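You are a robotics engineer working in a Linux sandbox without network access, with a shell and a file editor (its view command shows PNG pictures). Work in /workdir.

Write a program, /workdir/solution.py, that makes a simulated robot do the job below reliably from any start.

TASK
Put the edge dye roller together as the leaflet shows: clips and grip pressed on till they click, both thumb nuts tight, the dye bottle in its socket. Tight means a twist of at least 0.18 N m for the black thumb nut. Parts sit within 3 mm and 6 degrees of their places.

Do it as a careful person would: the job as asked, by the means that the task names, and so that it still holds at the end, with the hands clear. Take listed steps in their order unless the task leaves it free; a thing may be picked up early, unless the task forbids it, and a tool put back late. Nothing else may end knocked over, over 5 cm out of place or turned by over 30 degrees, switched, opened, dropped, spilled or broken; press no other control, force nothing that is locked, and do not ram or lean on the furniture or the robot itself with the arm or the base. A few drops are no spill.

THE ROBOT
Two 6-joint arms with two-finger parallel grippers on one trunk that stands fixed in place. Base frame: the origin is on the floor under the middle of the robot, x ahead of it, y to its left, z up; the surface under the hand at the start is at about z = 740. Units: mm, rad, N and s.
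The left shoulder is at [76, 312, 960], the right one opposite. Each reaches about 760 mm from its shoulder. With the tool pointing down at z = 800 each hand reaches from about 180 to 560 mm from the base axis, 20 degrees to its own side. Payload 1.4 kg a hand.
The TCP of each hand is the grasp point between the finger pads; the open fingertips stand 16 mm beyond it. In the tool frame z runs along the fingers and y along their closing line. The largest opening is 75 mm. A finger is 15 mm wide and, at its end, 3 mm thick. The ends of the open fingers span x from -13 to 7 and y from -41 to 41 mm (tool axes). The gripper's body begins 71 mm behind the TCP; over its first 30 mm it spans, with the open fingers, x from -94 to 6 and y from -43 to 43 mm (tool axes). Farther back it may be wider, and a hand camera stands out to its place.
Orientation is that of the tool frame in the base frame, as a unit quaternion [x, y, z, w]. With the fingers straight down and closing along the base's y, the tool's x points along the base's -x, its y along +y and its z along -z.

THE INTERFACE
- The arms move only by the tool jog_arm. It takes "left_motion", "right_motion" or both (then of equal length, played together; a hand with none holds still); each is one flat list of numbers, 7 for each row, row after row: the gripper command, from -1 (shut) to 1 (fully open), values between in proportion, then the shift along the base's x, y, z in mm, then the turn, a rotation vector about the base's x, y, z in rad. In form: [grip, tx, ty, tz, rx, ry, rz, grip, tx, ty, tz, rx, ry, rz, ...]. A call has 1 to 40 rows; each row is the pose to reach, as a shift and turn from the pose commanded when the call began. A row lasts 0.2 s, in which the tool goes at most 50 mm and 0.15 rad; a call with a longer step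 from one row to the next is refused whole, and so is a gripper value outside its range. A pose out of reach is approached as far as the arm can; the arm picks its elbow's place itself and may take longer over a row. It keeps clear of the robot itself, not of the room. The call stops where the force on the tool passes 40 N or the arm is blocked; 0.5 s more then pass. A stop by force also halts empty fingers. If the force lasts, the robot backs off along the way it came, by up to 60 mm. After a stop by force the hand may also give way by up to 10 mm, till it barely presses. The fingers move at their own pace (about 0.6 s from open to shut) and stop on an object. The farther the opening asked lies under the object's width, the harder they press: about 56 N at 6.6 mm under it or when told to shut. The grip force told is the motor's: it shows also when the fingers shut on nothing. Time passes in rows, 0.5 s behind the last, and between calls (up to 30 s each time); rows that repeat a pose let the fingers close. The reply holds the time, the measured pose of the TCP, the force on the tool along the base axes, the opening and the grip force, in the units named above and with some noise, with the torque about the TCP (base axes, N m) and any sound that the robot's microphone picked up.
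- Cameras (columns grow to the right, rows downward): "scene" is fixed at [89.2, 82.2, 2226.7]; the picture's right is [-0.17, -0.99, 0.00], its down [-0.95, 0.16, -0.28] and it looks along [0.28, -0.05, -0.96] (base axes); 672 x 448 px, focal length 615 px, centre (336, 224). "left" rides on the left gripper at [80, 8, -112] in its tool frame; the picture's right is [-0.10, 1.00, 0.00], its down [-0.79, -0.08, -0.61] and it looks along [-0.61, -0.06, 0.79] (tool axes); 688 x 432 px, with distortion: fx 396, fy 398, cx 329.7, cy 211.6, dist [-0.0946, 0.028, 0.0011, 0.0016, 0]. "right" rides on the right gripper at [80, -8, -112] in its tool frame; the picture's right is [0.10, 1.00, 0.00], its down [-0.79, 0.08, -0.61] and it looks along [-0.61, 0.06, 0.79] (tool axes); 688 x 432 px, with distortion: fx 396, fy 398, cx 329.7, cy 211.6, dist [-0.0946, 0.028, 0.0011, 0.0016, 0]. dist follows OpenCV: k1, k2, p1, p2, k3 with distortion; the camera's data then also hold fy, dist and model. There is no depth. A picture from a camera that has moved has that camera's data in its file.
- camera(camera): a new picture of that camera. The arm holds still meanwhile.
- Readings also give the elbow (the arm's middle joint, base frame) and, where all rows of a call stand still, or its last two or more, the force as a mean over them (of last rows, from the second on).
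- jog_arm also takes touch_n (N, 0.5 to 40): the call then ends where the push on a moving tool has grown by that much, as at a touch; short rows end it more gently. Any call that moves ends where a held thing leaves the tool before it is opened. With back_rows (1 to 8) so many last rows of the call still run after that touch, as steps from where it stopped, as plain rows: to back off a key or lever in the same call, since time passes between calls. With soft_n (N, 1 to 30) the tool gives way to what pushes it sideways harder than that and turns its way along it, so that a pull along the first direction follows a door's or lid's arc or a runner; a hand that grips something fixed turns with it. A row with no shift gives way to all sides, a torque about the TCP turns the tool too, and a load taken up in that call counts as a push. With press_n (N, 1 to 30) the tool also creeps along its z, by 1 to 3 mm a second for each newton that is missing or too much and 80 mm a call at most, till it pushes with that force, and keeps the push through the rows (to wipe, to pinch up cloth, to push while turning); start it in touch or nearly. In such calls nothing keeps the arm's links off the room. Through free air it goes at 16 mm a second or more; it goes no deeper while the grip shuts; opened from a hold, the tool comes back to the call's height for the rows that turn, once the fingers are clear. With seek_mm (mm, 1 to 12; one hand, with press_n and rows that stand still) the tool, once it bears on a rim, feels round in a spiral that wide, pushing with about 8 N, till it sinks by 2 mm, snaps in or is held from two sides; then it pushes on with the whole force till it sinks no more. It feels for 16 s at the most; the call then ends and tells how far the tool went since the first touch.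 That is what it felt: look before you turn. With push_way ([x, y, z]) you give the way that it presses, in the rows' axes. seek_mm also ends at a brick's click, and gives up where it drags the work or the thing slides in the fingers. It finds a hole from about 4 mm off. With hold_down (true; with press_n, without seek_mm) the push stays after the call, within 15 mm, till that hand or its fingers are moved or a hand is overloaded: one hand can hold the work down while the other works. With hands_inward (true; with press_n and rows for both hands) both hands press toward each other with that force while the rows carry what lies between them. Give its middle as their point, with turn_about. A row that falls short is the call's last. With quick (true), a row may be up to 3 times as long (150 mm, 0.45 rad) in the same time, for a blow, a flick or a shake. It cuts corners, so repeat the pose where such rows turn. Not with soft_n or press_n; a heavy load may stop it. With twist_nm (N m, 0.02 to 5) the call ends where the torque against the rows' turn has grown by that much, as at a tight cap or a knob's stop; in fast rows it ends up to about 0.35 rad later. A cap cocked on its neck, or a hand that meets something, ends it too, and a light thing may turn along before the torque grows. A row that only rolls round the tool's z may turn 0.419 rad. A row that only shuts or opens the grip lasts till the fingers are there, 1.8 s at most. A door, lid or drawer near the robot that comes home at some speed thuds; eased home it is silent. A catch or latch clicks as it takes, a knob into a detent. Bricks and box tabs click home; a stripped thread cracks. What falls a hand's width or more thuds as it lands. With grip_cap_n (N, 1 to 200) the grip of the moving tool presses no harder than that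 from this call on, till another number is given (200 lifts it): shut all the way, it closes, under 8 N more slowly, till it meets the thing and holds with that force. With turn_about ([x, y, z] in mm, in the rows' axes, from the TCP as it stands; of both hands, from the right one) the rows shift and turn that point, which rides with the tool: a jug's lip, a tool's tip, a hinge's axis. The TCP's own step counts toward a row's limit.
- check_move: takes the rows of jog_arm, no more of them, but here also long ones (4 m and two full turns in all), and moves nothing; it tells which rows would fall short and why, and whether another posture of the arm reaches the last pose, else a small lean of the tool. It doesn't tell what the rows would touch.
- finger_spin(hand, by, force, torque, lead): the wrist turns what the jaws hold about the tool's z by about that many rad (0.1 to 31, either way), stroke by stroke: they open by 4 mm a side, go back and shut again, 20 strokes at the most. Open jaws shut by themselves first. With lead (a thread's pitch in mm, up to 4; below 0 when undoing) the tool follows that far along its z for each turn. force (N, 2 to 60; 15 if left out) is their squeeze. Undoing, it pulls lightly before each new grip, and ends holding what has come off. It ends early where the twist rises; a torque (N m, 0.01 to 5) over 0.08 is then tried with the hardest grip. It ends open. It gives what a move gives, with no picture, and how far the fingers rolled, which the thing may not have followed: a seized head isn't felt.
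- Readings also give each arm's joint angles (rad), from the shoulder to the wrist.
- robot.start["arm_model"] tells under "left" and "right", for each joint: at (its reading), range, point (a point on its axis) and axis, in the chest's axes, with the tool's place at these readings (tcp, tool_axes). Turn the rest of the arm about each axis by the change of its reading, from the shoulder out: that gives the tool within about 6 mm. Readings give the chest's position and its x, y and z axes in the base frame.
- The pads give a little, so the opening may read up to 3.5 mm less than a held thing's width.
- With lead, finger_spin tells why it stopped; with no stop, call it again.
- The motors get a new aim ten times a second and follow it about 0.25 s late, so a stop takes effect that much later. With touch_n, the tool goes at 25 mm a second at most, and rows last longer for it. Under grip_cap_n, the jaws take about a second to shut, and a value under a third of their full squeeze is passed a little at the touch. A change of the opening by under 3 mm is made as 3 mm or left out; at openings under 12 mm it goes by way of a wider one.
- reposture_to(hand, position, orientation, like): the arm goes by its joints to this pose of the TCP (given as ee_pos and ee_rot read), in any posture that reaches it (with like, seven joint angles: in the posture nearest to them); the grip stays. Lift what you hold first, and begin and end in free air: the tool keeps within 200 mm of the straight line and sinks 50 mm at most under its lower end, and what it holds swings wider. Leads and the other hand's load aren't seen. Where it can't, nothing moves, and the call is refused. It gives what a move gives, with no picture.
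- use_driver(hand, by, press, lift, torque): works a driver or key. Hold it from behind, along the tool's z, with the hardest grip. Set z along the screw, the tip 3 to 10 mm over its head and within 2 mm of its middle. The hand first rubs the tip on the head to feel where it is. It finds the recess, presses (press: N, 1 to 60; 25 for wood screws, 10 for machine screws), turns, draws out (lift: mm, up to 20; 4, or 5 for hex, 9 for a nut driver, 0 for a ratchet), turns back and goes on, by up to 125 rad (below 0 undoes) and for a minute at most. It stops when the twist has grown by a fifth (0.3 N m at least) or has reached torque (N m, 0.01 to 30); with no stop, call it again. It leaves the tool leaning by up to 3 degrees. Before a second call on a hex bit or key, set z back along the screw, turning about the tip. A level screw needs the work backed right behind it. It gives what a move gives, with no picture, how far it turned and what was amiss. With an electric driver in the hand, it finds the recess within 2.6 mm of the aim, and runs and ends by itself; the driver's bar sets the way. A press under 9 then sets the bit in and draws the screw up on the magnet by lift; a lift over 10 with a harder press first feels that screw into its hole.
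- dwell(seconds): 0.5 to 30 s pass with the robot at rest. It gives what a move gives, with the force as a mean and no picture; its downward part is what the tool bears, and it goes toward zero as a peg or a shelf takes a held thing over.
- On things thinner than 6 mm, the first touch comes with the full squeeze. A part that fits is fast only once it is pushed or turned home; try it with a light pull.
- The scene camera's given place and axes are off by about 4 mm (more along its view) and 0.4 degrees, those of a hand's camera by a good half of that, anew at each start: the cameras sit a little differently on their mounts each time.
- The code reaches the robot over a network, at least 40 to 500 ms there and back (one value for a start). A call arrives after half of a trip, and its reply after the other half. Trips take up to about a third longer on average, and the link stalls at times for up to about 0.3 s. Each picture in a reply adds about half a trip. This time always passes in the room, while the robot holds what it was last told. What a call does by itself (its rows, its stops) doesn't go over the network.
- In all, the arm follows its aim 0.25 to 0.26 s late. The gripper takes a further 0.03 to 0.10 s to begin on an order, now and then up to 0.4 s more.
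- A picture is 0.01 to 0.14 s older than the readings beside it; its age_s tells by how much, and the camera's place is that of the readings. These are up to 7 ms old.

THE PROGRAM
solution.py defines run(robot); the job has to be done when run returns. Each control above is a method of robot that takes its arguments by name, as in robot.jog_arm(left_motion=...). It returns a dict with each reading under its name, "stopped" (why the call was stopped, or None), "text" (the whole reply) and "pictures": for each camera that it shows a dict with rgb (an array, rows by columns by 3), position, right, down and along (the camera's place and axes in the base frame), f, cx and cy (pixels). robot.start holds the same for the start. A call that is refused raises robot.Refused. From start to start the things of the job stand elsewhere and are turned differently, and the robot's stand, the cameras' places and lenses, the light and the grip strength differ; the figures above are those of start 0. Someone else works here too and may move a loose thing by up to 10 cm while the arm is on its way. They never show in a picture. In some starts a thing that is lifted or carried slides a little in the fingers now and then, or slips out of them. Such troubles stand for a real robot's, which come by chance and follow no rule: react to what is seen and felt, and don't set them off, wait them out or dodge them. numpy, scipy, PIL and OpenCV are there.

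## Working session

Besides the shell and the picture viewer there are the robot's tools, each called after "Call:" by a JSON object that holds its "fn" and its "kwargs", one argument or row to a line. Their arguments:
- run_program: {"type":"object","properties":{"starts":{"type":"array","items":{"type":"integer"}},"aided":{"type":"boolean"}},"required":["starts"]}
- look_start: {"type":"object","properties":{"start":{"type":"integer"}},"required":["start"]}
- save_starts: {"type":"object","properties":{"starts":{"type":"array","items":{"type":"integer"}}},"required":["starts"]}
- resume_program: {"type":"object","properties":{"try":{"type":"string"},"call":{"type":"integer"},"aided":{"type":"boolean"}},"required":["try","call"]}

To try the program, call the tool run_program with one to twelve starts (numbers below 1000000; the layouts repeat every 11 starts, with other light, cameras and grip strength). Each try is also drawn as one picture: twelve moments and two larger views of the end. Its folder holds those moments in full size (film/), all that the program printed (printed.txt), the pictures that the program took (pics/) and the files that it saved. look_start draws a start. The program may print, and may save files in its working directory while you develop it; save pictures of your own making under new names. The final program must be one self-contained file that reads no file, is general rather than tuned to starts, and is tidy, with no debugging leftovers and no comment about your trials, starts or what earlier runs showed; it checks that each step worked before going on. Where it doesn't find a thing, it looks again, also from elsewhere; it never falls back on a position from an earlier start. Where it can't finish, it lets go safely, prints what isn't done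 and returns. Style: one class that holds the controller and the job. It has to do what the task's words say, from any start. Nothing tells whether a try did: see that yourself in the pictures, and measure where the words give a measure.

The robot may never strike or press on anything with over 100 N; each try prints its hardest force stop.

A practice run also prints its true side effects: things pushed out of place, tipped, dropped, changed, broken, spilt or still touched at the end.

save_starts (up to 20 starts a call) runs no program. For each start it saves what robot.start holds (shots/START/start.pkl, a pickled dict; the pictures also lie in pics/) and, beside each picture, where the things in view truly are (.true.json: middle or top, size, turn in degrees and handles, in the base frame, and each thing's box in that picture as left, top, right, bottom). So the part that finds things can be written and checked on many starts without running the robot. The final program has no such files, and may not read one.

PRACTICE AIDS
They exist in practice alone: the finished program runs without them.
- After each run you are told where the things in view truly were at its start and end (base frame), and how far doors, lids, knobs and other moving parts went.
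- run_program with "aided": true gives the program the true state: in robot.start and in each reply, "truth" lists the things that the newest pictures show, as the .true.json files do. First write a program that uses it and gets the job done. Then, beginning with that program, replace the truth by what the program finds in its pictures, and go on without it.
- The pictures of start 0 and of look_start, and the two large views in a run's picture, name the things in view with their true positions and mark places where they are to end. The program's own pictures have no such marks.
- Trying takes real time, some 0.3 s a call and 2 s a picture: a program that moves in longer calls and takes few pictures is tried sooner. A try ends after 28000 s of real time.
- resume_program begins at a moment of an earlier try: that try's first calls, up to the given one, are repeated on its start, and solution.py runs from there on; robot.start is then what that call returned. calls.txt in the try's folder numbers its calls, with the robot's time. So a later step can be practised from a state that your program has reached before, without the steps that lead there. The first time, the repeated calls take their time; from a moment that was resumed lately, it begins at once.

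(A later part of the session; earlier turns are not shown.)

```bash
cd /workdir; for s in 3 5 6; do echo "#### $s"; awk '/== fit the grip/{f=1} f' runs/014_start$s/log.txt | cut -c1-190 | head -62; done
```

```text
#### 3
[301 593s] == fit the grip
[301 593s] PICK grip (510.5 -206.2 764.8)(-9.0 0.0 -0.1) right seat 0 cost 1.9 w 32 skew (0 0 0) z (0.04 0.25 -0.97) x (0.15 0.95 0.26) -> z (-0.00 0.26 -0.97) x (0.00 0.97 0.26)
       pic303 r roller :0.51(0.3 1.7 0.7)0.2 plate:- grip:0.50(0.0 0.3 0.0)0.6
       pic306 r roller :0.45(-0.3 0.6 -0.3)0.2 plate:- base:0.59(0.2 -0.5 -0.8)0.1 grip:0.63(-0.0 0.7 -0.6)0.5
       pic308 r roller :0.49(-0.2 0.8 0.4)0.1 base:0.56(0.2 -0.1 -0.2)0.1 grip:0.54(-0.0 0.1 -0.3)0.3
       pic311 r roller :0.46(0.3 0.1 0.2)0.1 base:0.57(-0.0 -0.3 -0.4)0.0 grip:0.52(0.1 -0.3 -1.0)0.5
[311 609s] held open 31.1 vs plan (1.0 0.2 0.7)(0.0 -0.9 -0.0)
       pic313 r roller :0.39(0.0 0.0 0.0)0.0 cheek:0.78(-0.3 0.5 0.0)1.4 clip:0.68(-0.4 0.9 0.6)0.6 grip:0.59(0.0 -0.5 -1.4)1.9 base:0.57(-0.4 1.0 0.5)0.2 roller:0.66(0.2 1.1 -0.1)0.2
       pic315 r roller :0.39(0.0 0.0 0.0)0.0 cheek:0.84(0.4 -0.7 -0.0)0.3 trough:0.58(0.1 1.2 -0.1)0.2 grip:0.58(0.0 -0.1 -0.2)0.2 base:0.67(-0.1 -0.1 0.3)0.1 roller:0.54(0.2 -0.2 -0.1)0.2
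[315 614s] lined up grip 0 (-0.3 -19.4 -0.4)(-0.1 0.0 0.0) F (-1.3 0.4 0.0) lag (0.3 -0.5 -0.1)
[316 616s] lower grip 0 (-1.0 -14.6 -1.7)(0.0 0.0 -0.1) F (-4.3 -0.3 -0.4) lag (-0.9 -0.2 -1.8)
[317 618s] lower grip 0 (-0.9 -12.2 -2.5)(-0.5 0.0 -0.2) F (-1.6 -0.2 -1.2) lag (-0.9 -2.5 -2.5)
[318 620s] lower grip 0 (-0.8 -9.8 -3.1)(-0.6 0.0 -0.1) F (-2.4 -0.6 -0.4) lag (-0.7 -2.4 -3.1)
[319 621s] lower grip 0 (-1.1 -7.6 -3.1)(-0.5 0.0 -0.3) F (-6.5 -0.6 -0.3) lag (-0.9 -4.7 -3.8)
[320 623s] lower grip 0 (-0.9 -4.0 -3.0)(-0.2 0.0 -0.1) F (1.4 0.7 -1.2) lag (-0.7 -3.5 -3.7)
[321 625s] lower grip 0 (-1.7 1.2 -2.9)(-0.1 0.0 -0.1) F (-2.5 -0.7 -0.8) lag (-1.4 -1.8 -3.6)
[322 627s] lower grip 0 (-1.1 1.5 -3.6)(-0.6 0.0 -0.4) F (-5.6 -1.1 0.5) lag (-1.0 -6.6 -4.3)
[323 630s] in grip 0 (-1.3 1.7 -3.8)(-0.0 0.0 0.0) 0 F (-1.5 -0.7 1.2) lag (-0.0 -2.3 -1.1)
       pic324 r roller :0.40(-1.1 1.0 -0.1)0.1 cheek:0.63(0.1 0.6 0.4)0.3 wiper:0.51(0.5 1.4 -0.7)0.8 grip:0.44(-0.0 0.1 -0.5)1.1 base:0.71(-0.0 0.2 0.7)0.2 roller:0.21(0.0 0.0 0.0)0.0 grip:
[325 634s] press grip 0 (-0.9 0.2 -4.3)(1.4 -0.0 -0.1) 16 F (-1.4 -0.5 -0.3) lag (-0.7 -0.1 0.5)
[326 639s]    !! heard: snap
[326 639s] press grip 0 (-1.2 0.9 -4.0)(1.6 -0.0 -0.3) 20 F (-3.2 -1.4 0.4) lag (-0.2 0.5 0.2)
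[331 646s] == centre the roller
       pic333 r parts b:0.66(-2.1 1.0 0.7)0.2 trough:0.45(-0.8 -0.8 0.6)0.4 cheek:0.65(-0.3 -0.1 -0.6)0.2 base:0.57(0.2 0.1 -0.1)0.0 roller:0.34(0.0 0.0 0.0)0.0
[333 651s] centre roller 0 (0.1 -0.0 -0.0)(0.0 -0.0 0.0) 0.34
       pic335 r parts b:0.58(-0.5 0.8 0.5)0.1 base:0.72(0.0 0.1 0.0)0.0 cheek:0.61(-0.0 -0.1 -0.1)0.1 roller:0.42(-0.4 0.7 0.5)0.3
       pic338 r base:0.67(0.3 -1.3 -0.1)0.1 cheek:0.69(0.1 0.1 -0.2)0.3 parts b:0.57(0.3 0.0 -0.1)0.0 roller:0.44(-0.4 -0.1 0.2)0.0
       pic340 r base:0.62(-0.2 0.5 0.0)0.1 cheek:0.53(0.0 0.1 -0.1)0.5 cheek:0.69(0.2 0.1 -0.2)0.1 roller:0.44(-0.1 0.0 0.1)0.1
       pic342 r cheek:0.60(-0.0 -0.2 -0.2)0.3 cheek:0.70(0.2 -0.0 -0.1)0.1 trough:0.40(0.0 0.0 0.0)0.0 base:0.63(-0.1 0.0 0.1)0.0 roller:0.43(-0.0 0.0 -0.0)0.1
[342 661s] centring roller 0 (-0.5 0.7 0.5)(0.2 -0.0 0.3) 0.43
[343 664s] slide -0.71 0.0 -0.3
       pic344 r cheek:0.59(0.1 -0.2 -0.1)0.0 cheek:0.69(0.1 -0.2 0.0)0.0 trough:0.37(0.0 0.0 0.0)0.0 base:0.63(-0.0 0.0 0.1)0.0 roller:0.43(-0.0 0.5 -0.0)0.1
[344 664s] centring roller 0 (-0.5 0.6 0.5)(0.2 -0.0 0.4) 0.43
       pic351 r parts b:0.67(-0.0 -0.8 0.3)0.1 trough:0.42(0.2 0.4 -0.6)0.2 cheek:0.61(0.0 -0.4 -0.1)0.1 base:0.57(-0.4 -0.5 0.4)0.1 roller:0.32(0.0 0.0 0.0)0.0
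[351 673s] centre roller 0 (-0.6 0.6 0.5)(0.2 -0.0 0.4) 0.32
       pic353 r parts b:0.58(-0.6 1.0 0.5)0.1 base:0.72(0.1 0.2 0.0)0.1 cheek:0.62(0.0 -0.1 0.0)0.0 roller:0.40(-0.1 0.1 0.4)0.2
       pic356 r base:0.65(0.4 -1.4 0.0)0.1 cheek:0.70(0.2 0.0 -0.2)0.1 parts b:0.57(0.2 0.0 -0.0)0.0 roller:0.42(-0.3 -0.1 0.1)0.1
       pic358 r base:0.62(-0.5 0.3 -0.2)0.1 cheek:0.53(0.0 -0.1 -0.1)0.1 cheek:0.71(0.1 0.0 -0.1)0.0 roller:0.44(-0.0 0.0 -0.1)0.1
       pic360 r cheek:0.58(-0.1 0.2 0.0)0.1 cheek:0.70(0.1 -0.0 0.1)0.0 wiper:0.48(0.9 0.2 0.2)4.1 base:0.64(-0.1 0.1 0.1)0.0 roller:0.43(0.0 -0.3 -0.1)0.0
[360 683s] centring roller 0 (-0.8 0.3 0.7)(0.2 -0.0 0.6) 0.43
       pic367 r parts b:0.66(0.6 -0.6 0.4)0.1 trough:0.44(0.3 0.3 -0.6)0.2 cheek:0.59(-0.1 -0.4 0.0)0.0 base:0.57(-0.3 -0.4 0.3)0.1 roller:0.34(0.0 0.0 0.0)0.0
[367 693s] centre roller 0 (-0.8 0.3 0.7)(0.2 -0.0 0.6) 0.34
       pic369 r parts b:0.59(-1.5 1.4 0.5)0.2 base:0.73(0.2 0.4 -0.1)0.1 cheek:0.63(0.0 -0.0 -0.0)0.0 roller:0.41(0.0 0.2 0.3)0.5
       pic372 r base:0.63(0.3 -1.5 0.1)0.1 cheek:0.71(0.0 -0.0 -0.1)0.1 parts b:0.58(0.3 -0.0 -0.1)0.0 roller:0.42(-0.4 -0.2 0.2)0.2
       pic374 r base:0.62(0.0 0.0 0.1)0.1 cheek:0.59(0.1 0.0 -0.1)0.0 cheek:0.69(0.1 0.0 -0.0)0.0 roller:0.44(-0.0 -0.0 -0.1)0.1
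       pic376 r cheek:0.59(-0.0 0.1 -0.0)0.0 cheek:0.69(0.1 -0.0 -0.0)0.0 trough:0.38(0.0 0.0 0.0)0.0 base:0.63(-0.1 0.0 0.0)0.0 roller:0.45(0.1 -0.2 -0.1)0.0
[376 703s] centring roller 0 (-1.0 0.2 0.9)(0.4 -0.0 0.8) 0.45
[381 710s] MISHAP the roller is not in the middle
[382 713s] == centre the roller
       pic384 r parts b:0.66(0.3 -0.7 0.1)0.1 trough:0.44(0.2 0.1 -0.6)0.1 cheek:0.63(-0.1 -0.4 0.1)0.0 base:0.57(-0.2 -0.3 0.2)0.1 roller:0.31(0.0 0.0 0.0)0.0
[384 715s] centre roller 0 (-1.0 0.2 0.9)(0.4 -0.0 0.8) 0.31
       pic386 r parts b:0.58(-0.8 1.1 0.5)0.2 base:0.72(0.2 0.2 0.1)0.0 cheek:0.63(-0.2 -0.1 -0.0)0.1 roller:0.41(0.3 0.3 0.2)0.7
       pic390 r base:0.63(-0.0 -0.5 -0.1)0.1 cheek:0.70(0.0 -0.0 -0.0)0.0 cheek:0.66(0.1 -0.0 -0.2)0.1 roller:0.44(-0.3 -0.2 0.1)0.3
       pic392 r base:0.63(-0.1 -0.3 0.2)0.0 cheek:0.59(0.1 -0.0 -0.0)0.1 cheek:0.71(0.1 -0.0 -0.1)0.0 roller:0.45(-0.0 -0.1 -0.2)0.2
       pic394 r cheek:0.60(0.1 -0.3 -0.1)0.1 cheek:0.69(0.1 -0.2 0.1)0.0 wiper:0.51(0.3 -0.1 -0.1)0.4 base:0.63(0.0 0.0 0.0)0.0 roller:0.44(-0.0 -0.3 -0.1)0.0
[394 726s] centring roller 0 (-0.9 -0.0 0.8)(0.5 -0.0 1.1) 0.44
       pic401 r parts b:0.67(0.4 -0.4 0.2)0.1 trough:0.45(0.3 0.3 -0.8)0.1 cheek:0.62(-0.0 -0.3 0.0)0.0 base:0.55(-0.3 -0.3 0.3)0.1 roller:0.33(0.0 0.0 0.0)0.0
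[401 735s] centre roller 0 (-0.9 -0.0 0.8)(0.5 -0.0 1.1) 0.33
       pic403 r parts b:0.58(-1.2 1.1 0.2)0.2 base:0.71(0.1 0.1 0.2)0.0 cheek:0.64(-0.0 0.0 0.0)0.0 roller:0.39(0.0 0.0 0.0)0.0
[403 738s] LOST roller is not where it was
[403 738s] MISHAP the roller is not where it was
[404 740s] == centre the roller
#### 5
[360 756s] == fit the grip
[360 756s] PICK grip (604.5 -289.4 764.7)(-21.1 -0.1 -0.2) right seat 0 cost 2.0 w 32 skew (0 0 0) z (0.14 0.35 -0.93) x (0.33 0.86 0.38) -> z (-0.00 0.38 -0.92) x (-0.00 0.92 0.38)
       pic362 r roller :0.50(1.3 1.6 0.2)0.3 plate:- grip:0.51(0.1 0.6 0.0)1.5
       pic365 r roller :0.46(-0.4 0.5 -0.2)0.1 grip:0.33(0.0 0.0 0.0)0.0
       pic367 r roller :0.49(-0.1 -0.4 0.2)0.1 grip:0.39(0.0 0.0 0.0)0.0
       pic369 r roller :0.49(-0.2 0.4 -0.2)0.1 grip:0.41(0.2 0.5 0.4)0.2
       pic372 r roller :0.47(0.2 0.2 -0.2)0.1 grip:0.56(-0.6 -1.4 0.2)4.4
[372 777s] held open 30.9 vs plan (1.1 -0.0 -0.1)(-0.0 -4.1 0.1)
       pic374 r cheek:0.64(-0.7 1.1 -0.4)0.2 roller rest:- trough:0.46(-0.2 -0.5 -0.1)0.5 grip:0.56(0.3 0.6 -4.2)2.4 base:0.68(-0.2 0.3 0.4)0.1 roller:0.61(-0.1 1.2 -0.1)0.4
       pic376 r cheek:0.66(0.6 -0.7 -0.1)0.2 roller rest:- trough:0.41(0.3 0.2 0.1)0.6 grip:0.52(0.1 -0.2 -1.1)0.6 base:0.64(-0.1 -0.0 0.3)0.1 roller:0.59(0.1 -0.3 -0.1)0.2
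       pic379 r cheek:0.67(0.3 -0.2 -0.2)0.2 roller rest:- trough:0.43(0.1 -0.0 -0.0)0.2 grip:0.52(-0.0 -0.1 -0.4)0.2 base:0.61(-0.1 -0.0 0.3)0.1 roller:0.58(-0.0 -0.1 -0.1)0.1
[379 789s] lined up grip 0 (0.3 -20.7 0.2)(0.0 -0.0 0.1) F (-1.4 0.6 -0.3) lag (0.1 -0.9 0.6)
[380 791s] lower grip 0 (-0.5 -15.2 0.3)(0.2 0.0 0.1) F (-2.3 -0.3 1.1) lag (-0.5 0.4 0.3)
[381 793s] lower grip 0 (-0.5 -11.7 -0.1)(-0.2 -0.0 -0.2) F (-3.6 -1.3 -0.7) lag (-0.5 -1.4 -0.2)
[382 795s] lower grip 0 (0.3 -10.9 -1.3)(-0.4 -0.0 -0.3) F (-0.1 -1.4 -0.2) lag (0.4 -5.8 -2.0)
[383 799s] peck grip 0 (-1.2 -10.3 1.1)(0.0 -0.0 0.1) [-0.5  0.   0.5] 2.0 F (2.5 -2.2 -0.6) lag (0.4 -8.8 -2.9)
[384 803s] peck grip 0 (1.2 -10.2 2.5)(0.0 0.0 -0.0) [1.3 0.  0.3] 2.0 F (1.4 -1.8 -0.1) lag (0.9 -9.4 -1.3)
[385 807s] peck grip 0 (0.2 -10.2 -0.5)(0.1 0.0 0.0) [ 1.2  0.  -1. ] 2.0 F (-5.0 -1.6 -0.5) lag (0.2 -9.5 -3.0)
[386 811s] peck grip 0 (2.4 -10.1 -0.5)(0.1 0.0 -0.1) [ 2.6  0.  -0.8] 2.0 F (-1.8 -2.1 0.6) lag (1.0 -9.5 -3.2)
[387 815s] peck grip 0 (-1.9 -10.1 -1.5)(-0.0 -0.0 0.0) [-1.6  0.  -1.6] 2.0 F (-5.5 -2.8 0.6) lag (0.8 -9.5 -3.3)
[388 819s] peck grip 0 (-2.1 -10.1 0.2)(0.1 0.0 0.0) [-1.2  0.   1.1] 2.0 F (-1.7 -1.5 -1.8) lag (0.3 -9.5 -4.3)
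[389 823s] peck grip 0 (2.1 -10.0 1.0)(-0.0 0.0 -0.1) [2.1 0.  1.1] 2.0 F (-0.3 -1.9 -0.2) lag (1.1 -9.4 -3.5)
[390 827s] peck grip 0 (-2.1 -10.2 1.7)(-0.0 0.0 -0.1) [-0.7  0.   2.6] 2.0 F (-0.7 -1.9 -0.3) lag (-0.3 -9.7 -4.3)
[391 831s] peck grip 0 (0.8 -10.1 -0.8)(-0.0 0.0 -0.0) [ 1.3  0.  -2.1] 2.0 F (2.2 -1.9 -0.3) lag (0.7 -9.6 -2.1)
[392 835s] peck grip 0 (0.9 -10.0 -2.6)(-0.0 0.0 -0.1) [ 0.7  0.  -3.3] 2.0 F (-0.5 -2.4 -0.2) lag (1.3 -9.5 -2.7)
[393 838s] peck grip 0 (-2.4 -10.0 1.5)(-0.2 -0.0 -0.1) [-0.2  0.   2. ] 2.0 F (-0.7 -2.4 -0.4) lag (-1.1 -9.4 -3.9)
[394 842s] peck grip 0 (0.2 -10.1 3.5)(-0.2 -0.0 0.0) [1.1 0.  2.4] 2.0 F (0.3 -1.7 -1.1) lag (0.2 -9.6 -2.3)
[395 846s] peck grip 0 (-0.5 -10.2 -2.4)(0.1 0.0 -0.1) [-0.5  0.  -3.5] 2.0 F (-0.9 -2.3 0.7) lag (1.0 -9.7 -2.4)
[396 850s] peck grip 0 (3.0 -10.0 1.9)(0.0 0.0 -0.0) [3.1 0.  0.8] 2.0 F (5.1 -1.6 -1.2) lag (0.9 -9.7 -2.4)
       pic398 r roller rest:- cheek:0.60(0.4 -0.5 -0.1)0.1 wiper:0.39(0.0 0.0 0.0)0.0 grip:0.57(-0.0 -0.0 1.6)0.4 base:0.69(0.0 -0.2 0.1)0.2 roller:0.58(0.2 -0.0 -0.1)0.2
       pic400 r cheek:0.67(-0.3 0.8 -0.3)0.2 roller rest:- trough:0.41(-0.1 0.2 -0.2)0.1 grip:0.55(0.0 0.1 -0.2)0.0 base:0.62(-0.1 0.0 0.3)0.0 roller:0.64(0.1 0.3 -0.1)0.1
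[400 857s] lined up grip 0 (0.4 -21.9 0.9)(-0.0 -0.0 0.1) F (0.8 -0.4 -0.2) lag (-0.1 -1.0 0.2)
[401 859s] lower grip 0 (0.2 -17.9 0.4)(0.0 0.0 -0.0) F (-0.8 1.0 0.0) lag (0.2 -1.1 0.4)
[402 861s] lower grip 0 (0.7 -13.6 -0.6)(-0.1 0.0 -0.2) F (0.1 0.1 -0.6) lag (0.6 -0.8 -0.7)
[403 863s] lower grip 0 (-0.0 -11.1 -0.5)(-0.4 -0.0 -0.3) F (-0.4 -0.9 -0.6) lag (-0.1 -2.4 -0.6)
[404 865s] lower grip 0 (0.2 -10.8 -1.3)(-0.6 -0.0 -0.3) F (2.0 -1.1 0.2) lag (0.4 -6.3 -1.9)
[405 869s] peck grip 0 (-0.6 -10.4 0.1)(0.1 0.0 -0.2) [0.  0.  0.5] 2.0 F (1.7 -1.8 -0.5) lag (0.6 -9.2 -3.8)
[406 873s] peck grip 0 (0.7 -10.3 1.9)(0.1 0.0 -0.1) [1.2 0.  1.2] 2.0 F (0.2 -3.1 -0.2) lag (0.5 -9.6 -2.7)
[407 877s] peck grip 0 (1.2 -10.5 -1.1)(0.1 0.0 -0.1) [ 1.9  0.  -0.2] 2.0 F (0.3 -1.4 0.3) lag (0.5 -9.8 -4.4)
[408 881s] peck grip 0 (-2.3 -10.2 -0.5)(0.1 0.0 -0.2) [-1.5  0.   0.7] 2.0 F (-3.1 -1.1 -0.1) lag (0.4 -9.5 -4.7)
[409 885s] peck grip 0 (2.8 -10.2 1.6)(0.0 0.0 -0.2) [2.6 0.  1.1] 2.0 F (2.4 -1.5 -0.1) lag (1.3 -9.6 -3.0)
[410 889s] peck grip 0 (-1.9 -10.3 0.4)(-0.1 0.0 -0.2) [-1.2  0.   1.7] 2.0 F (-2.3 -2.2 -0.9) lag (0.5 -9.6 -4.7)
[411 893s] peck grip 0 (2.1 -10.3 0.7)(0.0 0.0 -0.3) [2.4 0.  0.1] 2.0 F (-0.4 -2.1 -0.7) lag (0.6 -9.8 -3.0)
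[412 897s] peck grip 0 (-1.5 -10.1 2.8)(0.0 0.0 -0.3) [-0.6  0.   2.7] 2.0 F (-1.9 -2.8 0.0) lag (0.2 -9.5 -3.3)
[413 900s] peck grip 0 (-1.5 -5.3 -3.1)(0.5 0.0 0.2) [ 0.1  0.  -2.5] 2.0 F (-0.8 -0.1 -1.2) lag (-0.4 -4.9 -4.1)
[414 903s] lower grip 0 (-1.5 0.6 -3.5)(0.2 0.0 0.0) F (1.9 -0.5 -0.6) lag (0.2 -1.0 -1.1)
[415 905s] lower grip 0 (-1.2 2.6 -3.6)(-0.2 0.0 -0.4) F (-0.4 -2.1 0.2) lag (0.5 -4.7 -1.2)
[416 907s] lower grip 0 (-1.2 2.8 -3.5)(-0.5 -0.0 -0.4) F (0.7 -1.9 0.5) lag (0.5 -6.5 -1.1)
[417 910s] in grip 0 (-1.6 2.2 -3.4)(-0.3 -0.0 -0.0) 10 F (-3.2 0.0 -0.7) lag (-0.1 -2.7 -0.8)
       pic418 r cheek:0.79(-0.8 1.5 -0.1)0.2 wiper:0.55(0.7 0.4 -0.4)0.3 trough:0.56(0.1 0.0 0.1)0.1 grip:0.53(0.0 0.0 -0.9)0.1 base:0.55(0.1 0.1 0.4)0.3 roller:0.26(0.0 0.0 0.0)0.0
[419 915s]    !! heard: snap
[419 915s] press grip 0 (-0.3 0.6 -3.5)(-0.0 0.0 -0.5) 16 F (1.1 -0.2 -0.5) lag (0.7 0.4 0.6)
[424 923s] == centre the roller
       pic426 r parts b:0.70(-2.5 0.4 0.6)0.2 trough:0.47(0.6 1.0 -0.8)0.6 cheek:0.62(-0.3 -0.2 -0.2)2.6 base:0.59(-0.0 -0.4 0.4)0.1 roller:0.36(0.0 0.0 0.0)0.0
[426 928s] centre roller 0 (0.2 0.0 -0.0)(-0.0 -0.0 0.0) 0.36
       pic428 r base:0.76(0.3 0.6 0.1)0.0 parts b:0.65(-0.1 0.1 -0.2)0.0 cheek:0.63(0.1 -0.2 -0.1)0.1 roller:0.49(-0.5 1.0 0.4)0.5
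       pic431 r base:0.70(-0.0 -0.8 -0.2)0.1 cheek:0.70(0.2 0.1 -0.2)0.2 cheek:0.65(0.2 -0.4 -0.2)0.6 roller:0.46(-0.2 -0.0 0.2)0.4
       pic433 r base:0.64(-0.2 0.5 0.1)0.1 cheek:0.60(0.1 -0.2 -0.1)0.4 cheek:0.74(0.3 0.1 -0.2)0.2 roller:0.49(-0.1 -0.0 0.1)0.1
       pic435 r cheek:0.59(0.0 -0.6 -0.1)0.2 cheek:0.21(0.0 0.0 0.0)0.0 wiper:0.52(0.9 -0.1 0.2)3.9 base:0.66(-0.3 0.1 0.1)0.0 roller:0.49(0.0 -0.4 -0.1)0.1
[435 939s] centring roller 0 (-0.6 0.6 0.4)(0.1 0.0 -0.2) 0.49
       pic442 r parts b:0.69(0.1 -1.1 0.3)0.1 trough:0.48(0.2 -0.4 -0.3)0.2 cheek:0.59(0.3 0.6 -0.1)0.6 base:0.60(-0.4 -0.7 0.4)0.1 roller:0.36(0.0 0.0 0.0)0.0
[442 950s] centre roller 0 (-0.5 0.7 0.4)(0.1 0.0 -0.2) 0.36
#### 6
[350 685s] == fit the grip
[350 685s] PICK grip (517.6 -182.8 765.2)(-27.7 -0.0 -0.0) right seat 0 cost 2.9 w 32 skew (0 0 0) z (0.28 0.54 -0.79) x (-0.37 -0.70 -0.61) -> z (-0.00 0.61 -0.79) x (0.00 -0.79 -0.61)
       pic352 r roller :0.47(-1.7 -1.9 -1.1)0.5 bottle:0.53(3.3 1.4 1.5)0.5 roller:0.38(0.0 0.0 0.0)0.0 grip:0.58(1.3 2.8 -1.1)1.1
       pic355 r roller :0.41(-1.6 1.3 -0.5)0.3 base:0.58(0.2 0.1 -1.0)0.2 roller:- grip:0.54(0.4 0.3 -0.0)0.4
       pic357 r roller :0.45(-0.6 -0.1 -0.1)0.2 base:0.57(0.7 -0.1 -0.8)0.2 roller:- grip:0.47(0.0 -0.1 0.3)0.1
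       pic360 r roller :0.42(-0.4 0.0 -0.5)0.2 base:0.54(0.6 -0.1 -0.1)0.1 roller:- grip:0.54(0.1 0.3 0.0)0.6
[360 700s] held open 30.7 vs plan (0.7 -0.0 1.0)(-0.1 -0.3 -0.1)
       pic362 r cheek:0.66(-1.5 1.2 0.3)0.8 trough:- wiper:- grip:0.47(0.0 -0.2 -0.1)0.8 base:0.68(-0.4 1.2 0.4)0.3 roller:0.38(0.0 0.0 0.0)0.0
       pic364 r cheek:0.70(-0.3 -0.1 0.1)0.1 trough:- wiper:0.57(-0.0 0.8 0.1)1.5 grip:0.42(-0.0 -0.1 0.1)0.1 base:0.67(-0.1 0.2 0.0)0.1 roller:0.31(0.0 0.0 0.0)0.0
[364 708s] lined up grip 0 (-0.5 -19.0 1.2)(0.1 0.0 0.2) F (-4.0 -1.6 0.7) lag (-0.4 0.4 0.9)
[365 710s] lower grip 0 (1.5 -15.0 0.5)(0.2 0.0 0.1) F (-0.6 0.1 -0.7) lag (1.7 -1.2 0.4)
[366 712s] lower grip 0 (0.7 -11.4 -0.5)(-0.3 -0.0 0.0) F (-4.5 -1.5 -0.2) lag (0.9 -1.6 -0.5)
[367 714s] lower grip 0 (0.6 -5.6 -0.4)(0.1 0.0 0.1) F (0.3 0.2 -0.5) lag (0.9 -1.7 -1.3)
[368 716s] lower grip 0 (0.7 0.7 -0.5)(0.1 0.0 0.2) F (1.5 0.4 -0.3) lag (1.0 -1.2 -1.4)
[369 718s] lower grip 0 (-0.1 1.7 -0.7)(-0.5 -0.0 -0.3) F (-1.3 -1.5 -0.4) lag (0.1 -6.4 -1.6)
[370 721s] in grip 0 (0.4 3.4 -0.9)(0.3 0.0 0.2) 0 F (-1.9 -1.8 -0.7) lag (0.7 -1.4 -1.3)
       pic371 r cheek:0.71(-0.8 1.2 0.2)0.3 trough:- wiper:0.55(-0.1 -0.4 0.2)0.2 grip:0.38(0.0 0.0 0.0)0.0 base:0.66(-0.1 0.4 -0.0)0.1 roller:0.28(0.0 0.0 0.0)0.0 grip:0.38(0.0 0.0 0.0)0.0
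[372 726s] press grip 0 (0.3 0.4 -0.9)(-0.1 -0.0 -0.2) 16 F (-7.4 -3.8 -1.1) lag (-0.4 -1.7 0.1)
[373 731s]    !! heard: snap
[373 731s] press grip 0 (0.1 1.2 -0.8)(-0.3 -0.0 0.0) 20 F (-7.0 -3.0 0.2) lag (-0.0 0.7 0.1)
[378 738s] == centre the roller
       pic381 l roller :0.55(-1.6 0.0 0.4)0.1 trough:0.51(1.5 -1.0 0.1)0.8 cheek:0.70(-0.4 -0.3 -0.2)0.1 base:0.68(0.3 0.0 0.3)0.1 roller:0.38(0.0 0.0 0.0)0.0
[381 750s] centre roller 0 (0.3 0.0 0.0)(0.0 0.0 0.0) 0.38
       pic383 l base:0.76(-0.0 -0.2 0.4)0.1 cheek:0.63(-0.6 -0.0 -0.5)0.3 wiper:0.51(0.7 0.2 -0.1)3.1 roller:0.48(-1.4 0.9 0.3)0.2
       pic386 l base:0.68(0.6 1.5 0.1)0.1 cheek:0.64(0.4 -0.2 -0.4)0.4 cheek:0.71(0.1 0.0 -0.2)0.1 roller:0.45(-0.3 0.1 0.3)0.1
       pic388 l base:0.65(-0.3 0.0 -0.0)0.0 cheek:0.71(0.2 -0.1 -0.1)0.1 cheek:0.61(0.1 -0.0 -0.1)0.1 roller:0.51(-0.1 -0.0 0.0)0.1
       pic390 l base:0.65(-0.8 -1.4 -0.1)0.1 cheek:0.71(0.1 -0.2 -0.1)0.1 cheek:0.59(0.3 -0.1 -0.2)0.2 roller:0.50(-0.1 -0.1 0.1)0.2
       pic393 l base:0.65(0.0 0.8 0.1)0.1 cheek:0.72(0.2 -0.1 -0.1)0.1 cheek:0.60(0.2 -0.0 -0.2)0.1 roller:0.51(-0.0 -0.0 0.0)0.1
       pic395 l cheek:0.72(0.2 -0.3 0.1)0.0 cheek:0.65(0.1 -0.0 -0.0)0.0 trough:0.34(0.0 0.0 0.0)0.0 base:0.62(-0.1 0.0 0.1)0.0 roller:0.47(0.0 -0.0 0.0)0.0
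[395 766s] centring roller 0 (-1.4 0.8 0.4)(-0.2 -0.0 -0.2) 0.47
[396 769s] slide -0.79 0.0 -0.16
       pic397 l cheek:0.71(-0.2 -0.7 -0.1)0.0 cheek:0.66(0.1 -0.0 -0.1)0.0 trough:0.38(0.0 0.0 0.0)0.0 base:0.64(-0.2 -0.0 0.1)0.0 roller:0.48(-0.0 0.6 0.0)0.0
[397 769s] centring roller 0 (-1.5 0.6 0.4)(-0.2 -0.0 -0.2) 0.48
       pic404 l roller :0.53(1.7 0.7 0.4)0.3 trough:0.46(0.5 0.7 0.6)0.3 cheek:0.67(-0.1 0.1 0.0)0.1 base:0.69(0.2 0.1 0.0)0.1 roller:0.36(0.0 0.0 0.0)0.0
[404 778s] centre roller 0 (-1.4 0.6 0.4)(-0.2 -0.0 -0.2) 0.36
       pic406 l base:0.76(-0.2 -0.4 0.2)0.1 cheek:0.62(-0.0 0.0 -0.3)0.1 wiper:0.53(0.3 -0.0 -0.2)0.1 roller:0.48(-0.2 0.1 0.3)0.4
       pic409 l base:0.69(0.1 0.8 0.3)0.1 cheek:0.66(0.1 -0.0 -0.1)0.1 cheek:0.74(0.0 0.0 -0.1)0.0 roller:0.46(-0.2 0.1 0.1)0.2
       pic411 l base:0.64(-0.9 -0.7 -0.6)0.1 cheek:0.71(0.1 -0.1 -0.1)0.0 cheek:0.60(0.2 -0.1 -0.1)0.0 roller:0.50(0.1 -0.1 -0.2)0.2
       pic414 l base:0.63(0.3 0.2 0.7)0.0 cheek:0.70(0.2 -0.0 -0.1)0.0 cheek:0.59(0.1 0.0 -0.1)0.0 roller:0.49(-0.0 -0.0 -0.0)0.1
       pic416 l cheek:0.69(0.3 0.5 -0.1)0.1 cheek:0.65(-0.0 0.1 0.0)0.0 trough:0.34(0.0 0.0 0.0)0.0 base:0.63(-0.1 0.1 0.1)0.0 roller:0.47(-0.0 -0.2 -0.0)0.0
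[416 793s] centring roller 0 (-1.7 0.4 0.4)(-0.2 -0.0 -0.0) 0.47
       pic423 l roller :0.54(0.7 0.8 -0.4)0.2 trough:0.45(0.3 0.2 0.3)0.3 cheek:0.69(-0.1 -0.0 -0.1)0.1 base:0.68(0.2 0.0 0.0)0.1 roller:0.34(0.0 0.0 0.0)0.0
[423 802s] centre roller 0 (-1.7 0.4 0.4)(-0.2 -0.0 -0.0) 0.34
       pic425 l base:0.75(-0.5 -0.7 0.2)0.1 cheek:0.61(-0.0 0.0 -0.2)0.1 wiper:0.52(0.2 -0.1 -0.2)0.1 roller:0.49(-0.1 -0.2 0.3)0.3
       pic428 l base:0.69(0.4 1.0 0.3)0.1 cheek:0.65(0.2 0.0 -0.3)0.1 cheek:0.72(0.1 0.0 -0.1)0.0 roller:0.45(-0.2 0.0 0.2)0.3
       pic430 l base:0.64(-0.5 -0.1 -0.2)0.0 cheek:0.72(0.1 -0.0 -0.1)0.0 cheek:0.58(0.1 -0.0 -0.2)0.0 roller:0.48(0.1 -0.0 -0.2)0.2
       pic432 l base:0.64(-0.2 -0.5 0.0)0.0 cheek:0.74(0.1 -0.1 -0.0)0.0 cheek:0.57(0.2 -0.0 -0.1)0.0 roller:0.49(0.0 -0.0 -0.1)0.1
       pic434 l base:0.64(-0.5 -0.5 0.0)0.0 cheek:0.72(0.0 -0.1 0.0)0.0 cheek:0.60(0.0 0.0 -0.1)0.0 roller:0.49(0.0 -0.0 -0.1)0.0
       pic436 l cheek:0.72(0.5 0.7 0.1)0.0 cheek:0.65(-0.1 0.2 0.1)0.0 wiper:0.48(0.2 0.0 0.1)0.3 base:0.63(-0.1 0.0 0.1)0.0 roller:0.47(0.1 0.1 -0.1)0.0
[436 817s] centring roller 0 (-1.8 0.3 0.4)(-0.1 -0.0 0.1) 0.47
[441 824s] MISHAP the roller is not in the middle
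[442 827s] == centre the roller
       pic444 l roller :0.54(0.7 0.7 0.1)0.2 trough:0.48(0.4 0.3 0.4)0.2 cheek:0.69(-0.1 -0.1 -0.1)0.0 base:0.67(0.2 -0.0 -0.0)0.0 roller:0.33(0.0 0.0 0.0)0.0
[444 829s] centre roller 0 (-1.8 0.3 0.4)(-0.1 -0.0 0.1) 0.33
       pic446 l base:0.75(0.1 0.2 0.3)0.1 cheek:0.62(0.1 0.1 -0.3)0.0 wiper:0.54(0.2 0.0 -0.2)0.1 roller:0.48(0.0 0.0 0.2)0.7
       pic449 l base:0.72(-0.2 0.3 -0.0)0.1 cheek:0.67(0.1 -0.0 -0.1)0.1 cheek:0.75(0.0 0.0 -0.1)0.0 roller:0.46(-0.2 -0.0 0.2)0.1
       pic451 l base:0.63(-0.0 0.1 0.3)0.1 cheek:0.70(0.0 -0.0 0.0)0.0 cheek:0.62(0.1 -0.0 -0.1)0.0 roller:0.49(0.0 -0.0 -0.1)0.3
       pic453 l cheek:0.70(0.2 0.2 -0.0)0.0 cheek:0.65(0.1 0.1 0.0)0.0 wiper:0.48(0.1 0.0 0.0)0.1 base:0.64(-0.1 0.0 0.0)0.0 roller:0.51(-0.0 0.3 -0.0)0.2
[453 839s] centring roller 0 (-1.9 0.6 0.6)(-0.6 -0.0 -0.4) 0.51
       pic460 l roller :0.55(-1.1 0.3 0.4)0.1 trough:0.48(0.4 -0.8 -0.1)0.2 cheek:0.69(-0.1 -0.0 0.0)0.1 base:0.67(0.2 0.0 0.0)0.0 roller:0.37(0.0 0.0 0.0)0.0
[460 848s] centre roller 0 (-1.9 0.6 0.6)(-0.6 -0.0 -0.4) 0.37
       pic462 l base:0.74(-0.9 -0.7 -0.4)0.1 wiper:0.53(0.2 -0.0 -0.2)0.0 cheek:0.70(-0.0 0.0 -0.1)0.0 roller:0.49(-0.2 0.0 0.2)0.1
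```

```bash
cd /workdir; S=2.5 Z=roller W=300 RAW=2 timeout 100 python3 dev/ov.py 014_start3 333 338 324
```

```text
(no output)
```

View /workdir/tmp/a.png

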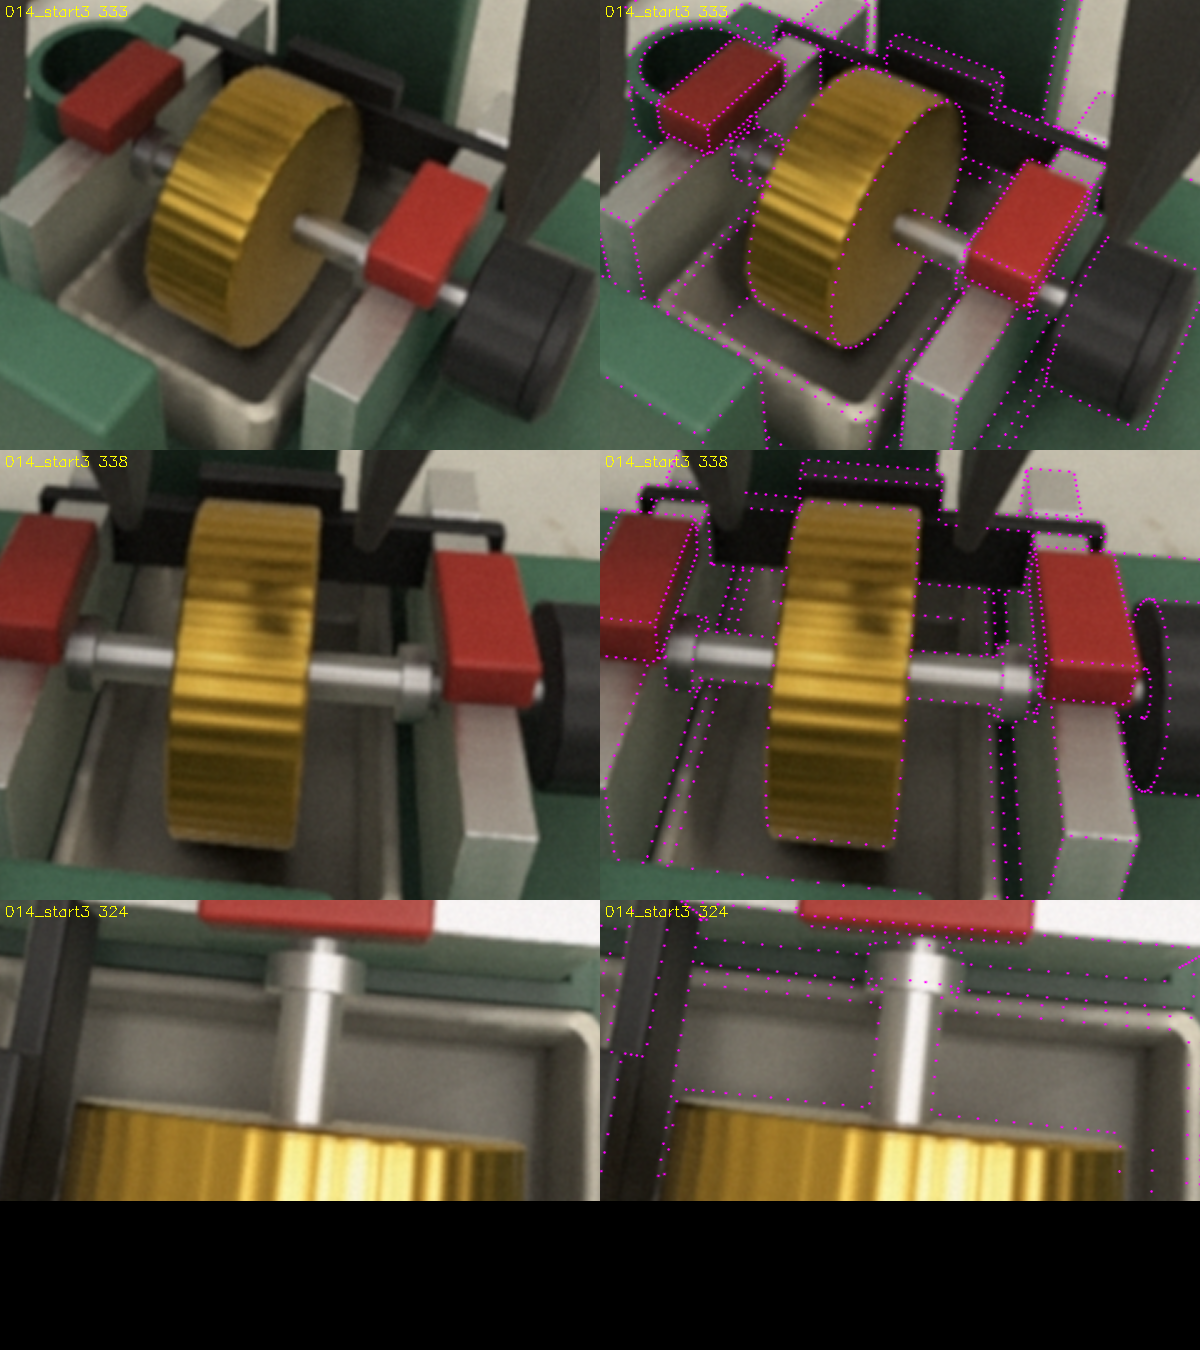

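```bash
cd /workdir; S=2 Z=grip W=240 RAW=2 timeout 100 python3 dev/ov.py 014_start5 365 372 379 418; for s in 0 4 7 8 9 10; do echo "### $s"; awk '/== fit the grip/{f=1} /== centre/{f=0} f' runs/014_start$s/log.txt | grep -v '^       pic' | cut -c1-150 | grep -E 'lined|in grip|press|MISHAP|PICK|LOST|held'; done
```

```text
### 0
[361 735s] PICK grip (586.2 -240.8 764.0)(0.3 0.0 -0.4) right seat 0 cost 1.8 w 32 skew (0 0 0) z (-0.00 0.12 -0.99) x (-0.01 0.99 0.12) -> z (0.00 0.
[363 740s] LOST grip is not where it was
[363 740s] MISHAP the grip is not where it was
[372 757s] PICK grip (588.4 -239.7 761.5)(-0.8 0.0 -3.4) right seat 0 cost 2.8 w 32 skew (0 0 0) z (0.00 0.33 -0.94) x (0.01 0.94 0.33) -> z (0.00 0.3
[382 773s] held open 30.8 vs plan (0.8 -0.0 -1.7)(-0.1 -0.3 0.1)
[387 780s] lined up grip 0 (1.0 -20.8 -0.5)(0.2 0.0 -0.2) F (-0.3 0.0 -1.0) lag (-0.0 -0.1 -0.1)
[396 799s] in grip 0 (-0.0 2.5 -0.8)(-0.4 0.0 0.2) 0 F (0.1 -0.9 -1.2) lag (0.1 -2.2 -0.9)
[398 804s] press grip 0 (0.3 0.8 -1.9)(-0.6 0.0 -0.1) 16 F (-0.8 -0.5 -1.3) lag (0.1 -0.5 -1.0)
[399 809s] press grip 0 (0.6 0.7 -0.9)(-0.8 0.0 -0.1) 20 F (-1.9 -0.3 -1.9) lag (0.3 -0.1 1.0)
### 4
[405 828s] PICK grip (474.6 -237.4 764.7)(-6.7 0.0 -0.0) right seat 0 cost 1.7 w 32 skew (0 0 0) z (0.03 0.26 -0.97) x (0.11 0.96 0.26) -> z (-0.00 0.
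[418 850s] held open 30.9 vs plan (-0.1 0.1 1.2)(-0.0 -0.7 0.1)
[428 863s] lined up grip 0 (-0.6 -20.1 -0.4)(-0.1 -0.0 0.3) F (-3.6 -0.5 -1.1) lag (-0.1 -1.2 -0.0)
[436 883s] in grip 0 (-1.3 3.1 -2.3)(-0.2 0.0 -0.0) 2 F (0.7 0.2 1.3) lag (0.5 -2.6 -1.0)
[438 888s] press grip 0 (-0.6 -0.3 -1.8)(-1.1 -0.0 -0.3) 16 F (-0.9 -0.9 -0.3) lag (-0.2 -1.2 0.6)
[439 892s] press grip 0 (0.1 0.4 -2.3)(-0.9 -0.0 -0.3) 20 F (-2.7 0.2 -0.4) lag (0.8 0.6 -0.4)
### 7
[278 613s] PICK grip (516.3 -126.3 765.2)(4.0 -0.0 -0.0) right seat 0 cost 3.2 w 32 skew (0 0 0) z (-0.04 0.61 -0.79) x (0.06 -0.79 -0.61) -> z (0.21 
[292 643s] held open 30.8 vs plan (-0.8 0.1 0.4)(0.0 0.5 0.0)
[296 648s] lined up grip 0 (-0.0 -19.2 -0.7)(-0.3 -0.0 -0.0) F (-0.3 0.3 0.0) lag (0.7 -0.3 -0.5)
[303 665s] in grip 0 (-0.6 3.8 -1.0)(0.0 0.0 0.4) 0 F (-1.0 -0.5 0.4) lag (0.4 -2.2 -1.4)
[305 670s] press grip 0 (-0.7 1.5 -0.6)(-0.3 0.0 0.1) 16 F (-3.3 -0.9 0.5) lag (-1.0 -0.7 0.6)
[306 675s] press grip 0 (-0.4 1.0 -0.6)(-0.5 -0.0 0.0) 20 F (-1.7 -0.2 -0.4) lag (0.3 -0.6 0.0)
### 8
[298 614s] PICK grip (506.0 -207.9 764.9)(-13.6 0.1 -0.2) right seat 0 cost 2.0 w 32 skew (0 0 0) z (0.06 0.25 -0.97) x (0.23 0.94 0.25) -> z (-0.00 0
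[313 643s] held open 30.9 vs plan (0.7 0.2 1.3)(-0.0 -0.2 0.1)
[318 650s] lined up grip 0 (-0.3 -18.6 -0.8)(-0.1 0.0 0.3) F (-1.4 -0.3 0.4) lag (0.2 0.0 -0.0)
[327 671s] in grip 0 (-0.3 1.7 -2.3)(0.1 -0.0 -0.1) 2 F (1.4 -0.1 -0.2) lag (0.4 -3.0 -1.1)
[329 676s] press grip 0 (0.3 -0.8 -2.5)(-0.8 0.0 -0.1) 16 F (-2.1 -0.4 -0.4) lag (0.3 -1.2 0.4)
[330 681s] press grip 0 (1.3 -0.4 -2.6)(-0.4 0.0 -0.1) 20 F (0.8 0.0 0.1) lag (1.0 0.2 -0.1)
### 9
[285 642s] PICK grip (524.3 -119.0 764.9)(1.0 -0.0 -0.9) right seat 0 cost 2.9 w 32 skew (0 0 0) z (-0.01 0.60 -0.80) x (0.01 -0.80 -0.60) -> z (-0.01
[296 669s] held open 31.0 vs plan (-0.5 -0.1 0.8)(0.1 0.4 0.2)
[300 675s] lined up grip 0 (0.7 -20.4 -1.0)(-0.2 -0.0 0.1) F (-2.5 -2.0 0.0) lag (1.0 -0.6 -0.6)
[308 698s] in grip 0 (-1.4 2.8 1.0)(-0.1 -0.0 -0.1) 2 F (-0.6 -0.7 0.5) lag (-0.1 -3.1 -1.9)
[310 703s] press grip 0 (0.1 0.6 -0.4)(-0.5 -0.0 -0.3) 16 F (-3.2 -0.2 -0.6) lag (0.4 -1.3 0.3)
[311 708s] press grip 0 (-1.0 2.4 0.7)(-0.2 -0.0 -0.0) 20 F (5.7 1.7 0.5) lag (-1.0 1.7 0.9)
### 10
[318 626s] PICK grip (632.1 -7.0 764.6)(-23.0 0.1 -0.6) right seat 0 cost 4.7 w 32 skew (0 0 0) z (0.27 0.64 -0.71) x (-0.28 -0.66 -0.70) -> z (-0.00 
[331 651s] held open 31.0 vs plan (-0.8 0.1 1.3)(-0.0 -0.2 -0.0)
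[342 670s] lined up grip 0 (-2.1 -20.8 -2.7)(-7.6 -0.0 0.3) F (0.7 0.5 0.2) lag (-1.0 -0.5 -0.5)
[351 696s] in grip 0 (0.4 4.1 0.2)(-0.5 -0.0 -0.1) 2 F (-0.3 -1.0 0.2) lag (0.7 -2.9 -1.6)
[353 701s] press grip 0 (1.4 1.8 -1.2)(-4.6 -0.0 -0.6) 16 F (0.4 -0.4 -0.2) lag (0.8 -1.5 -0.2)
[354 705s] press grip 0 (1.6 2.1 -0.3)(-4.6 -0.0 -0.4) 20 F (-1.5 -0.9 -1.0) lag (0.2 0.2 0.9)
```

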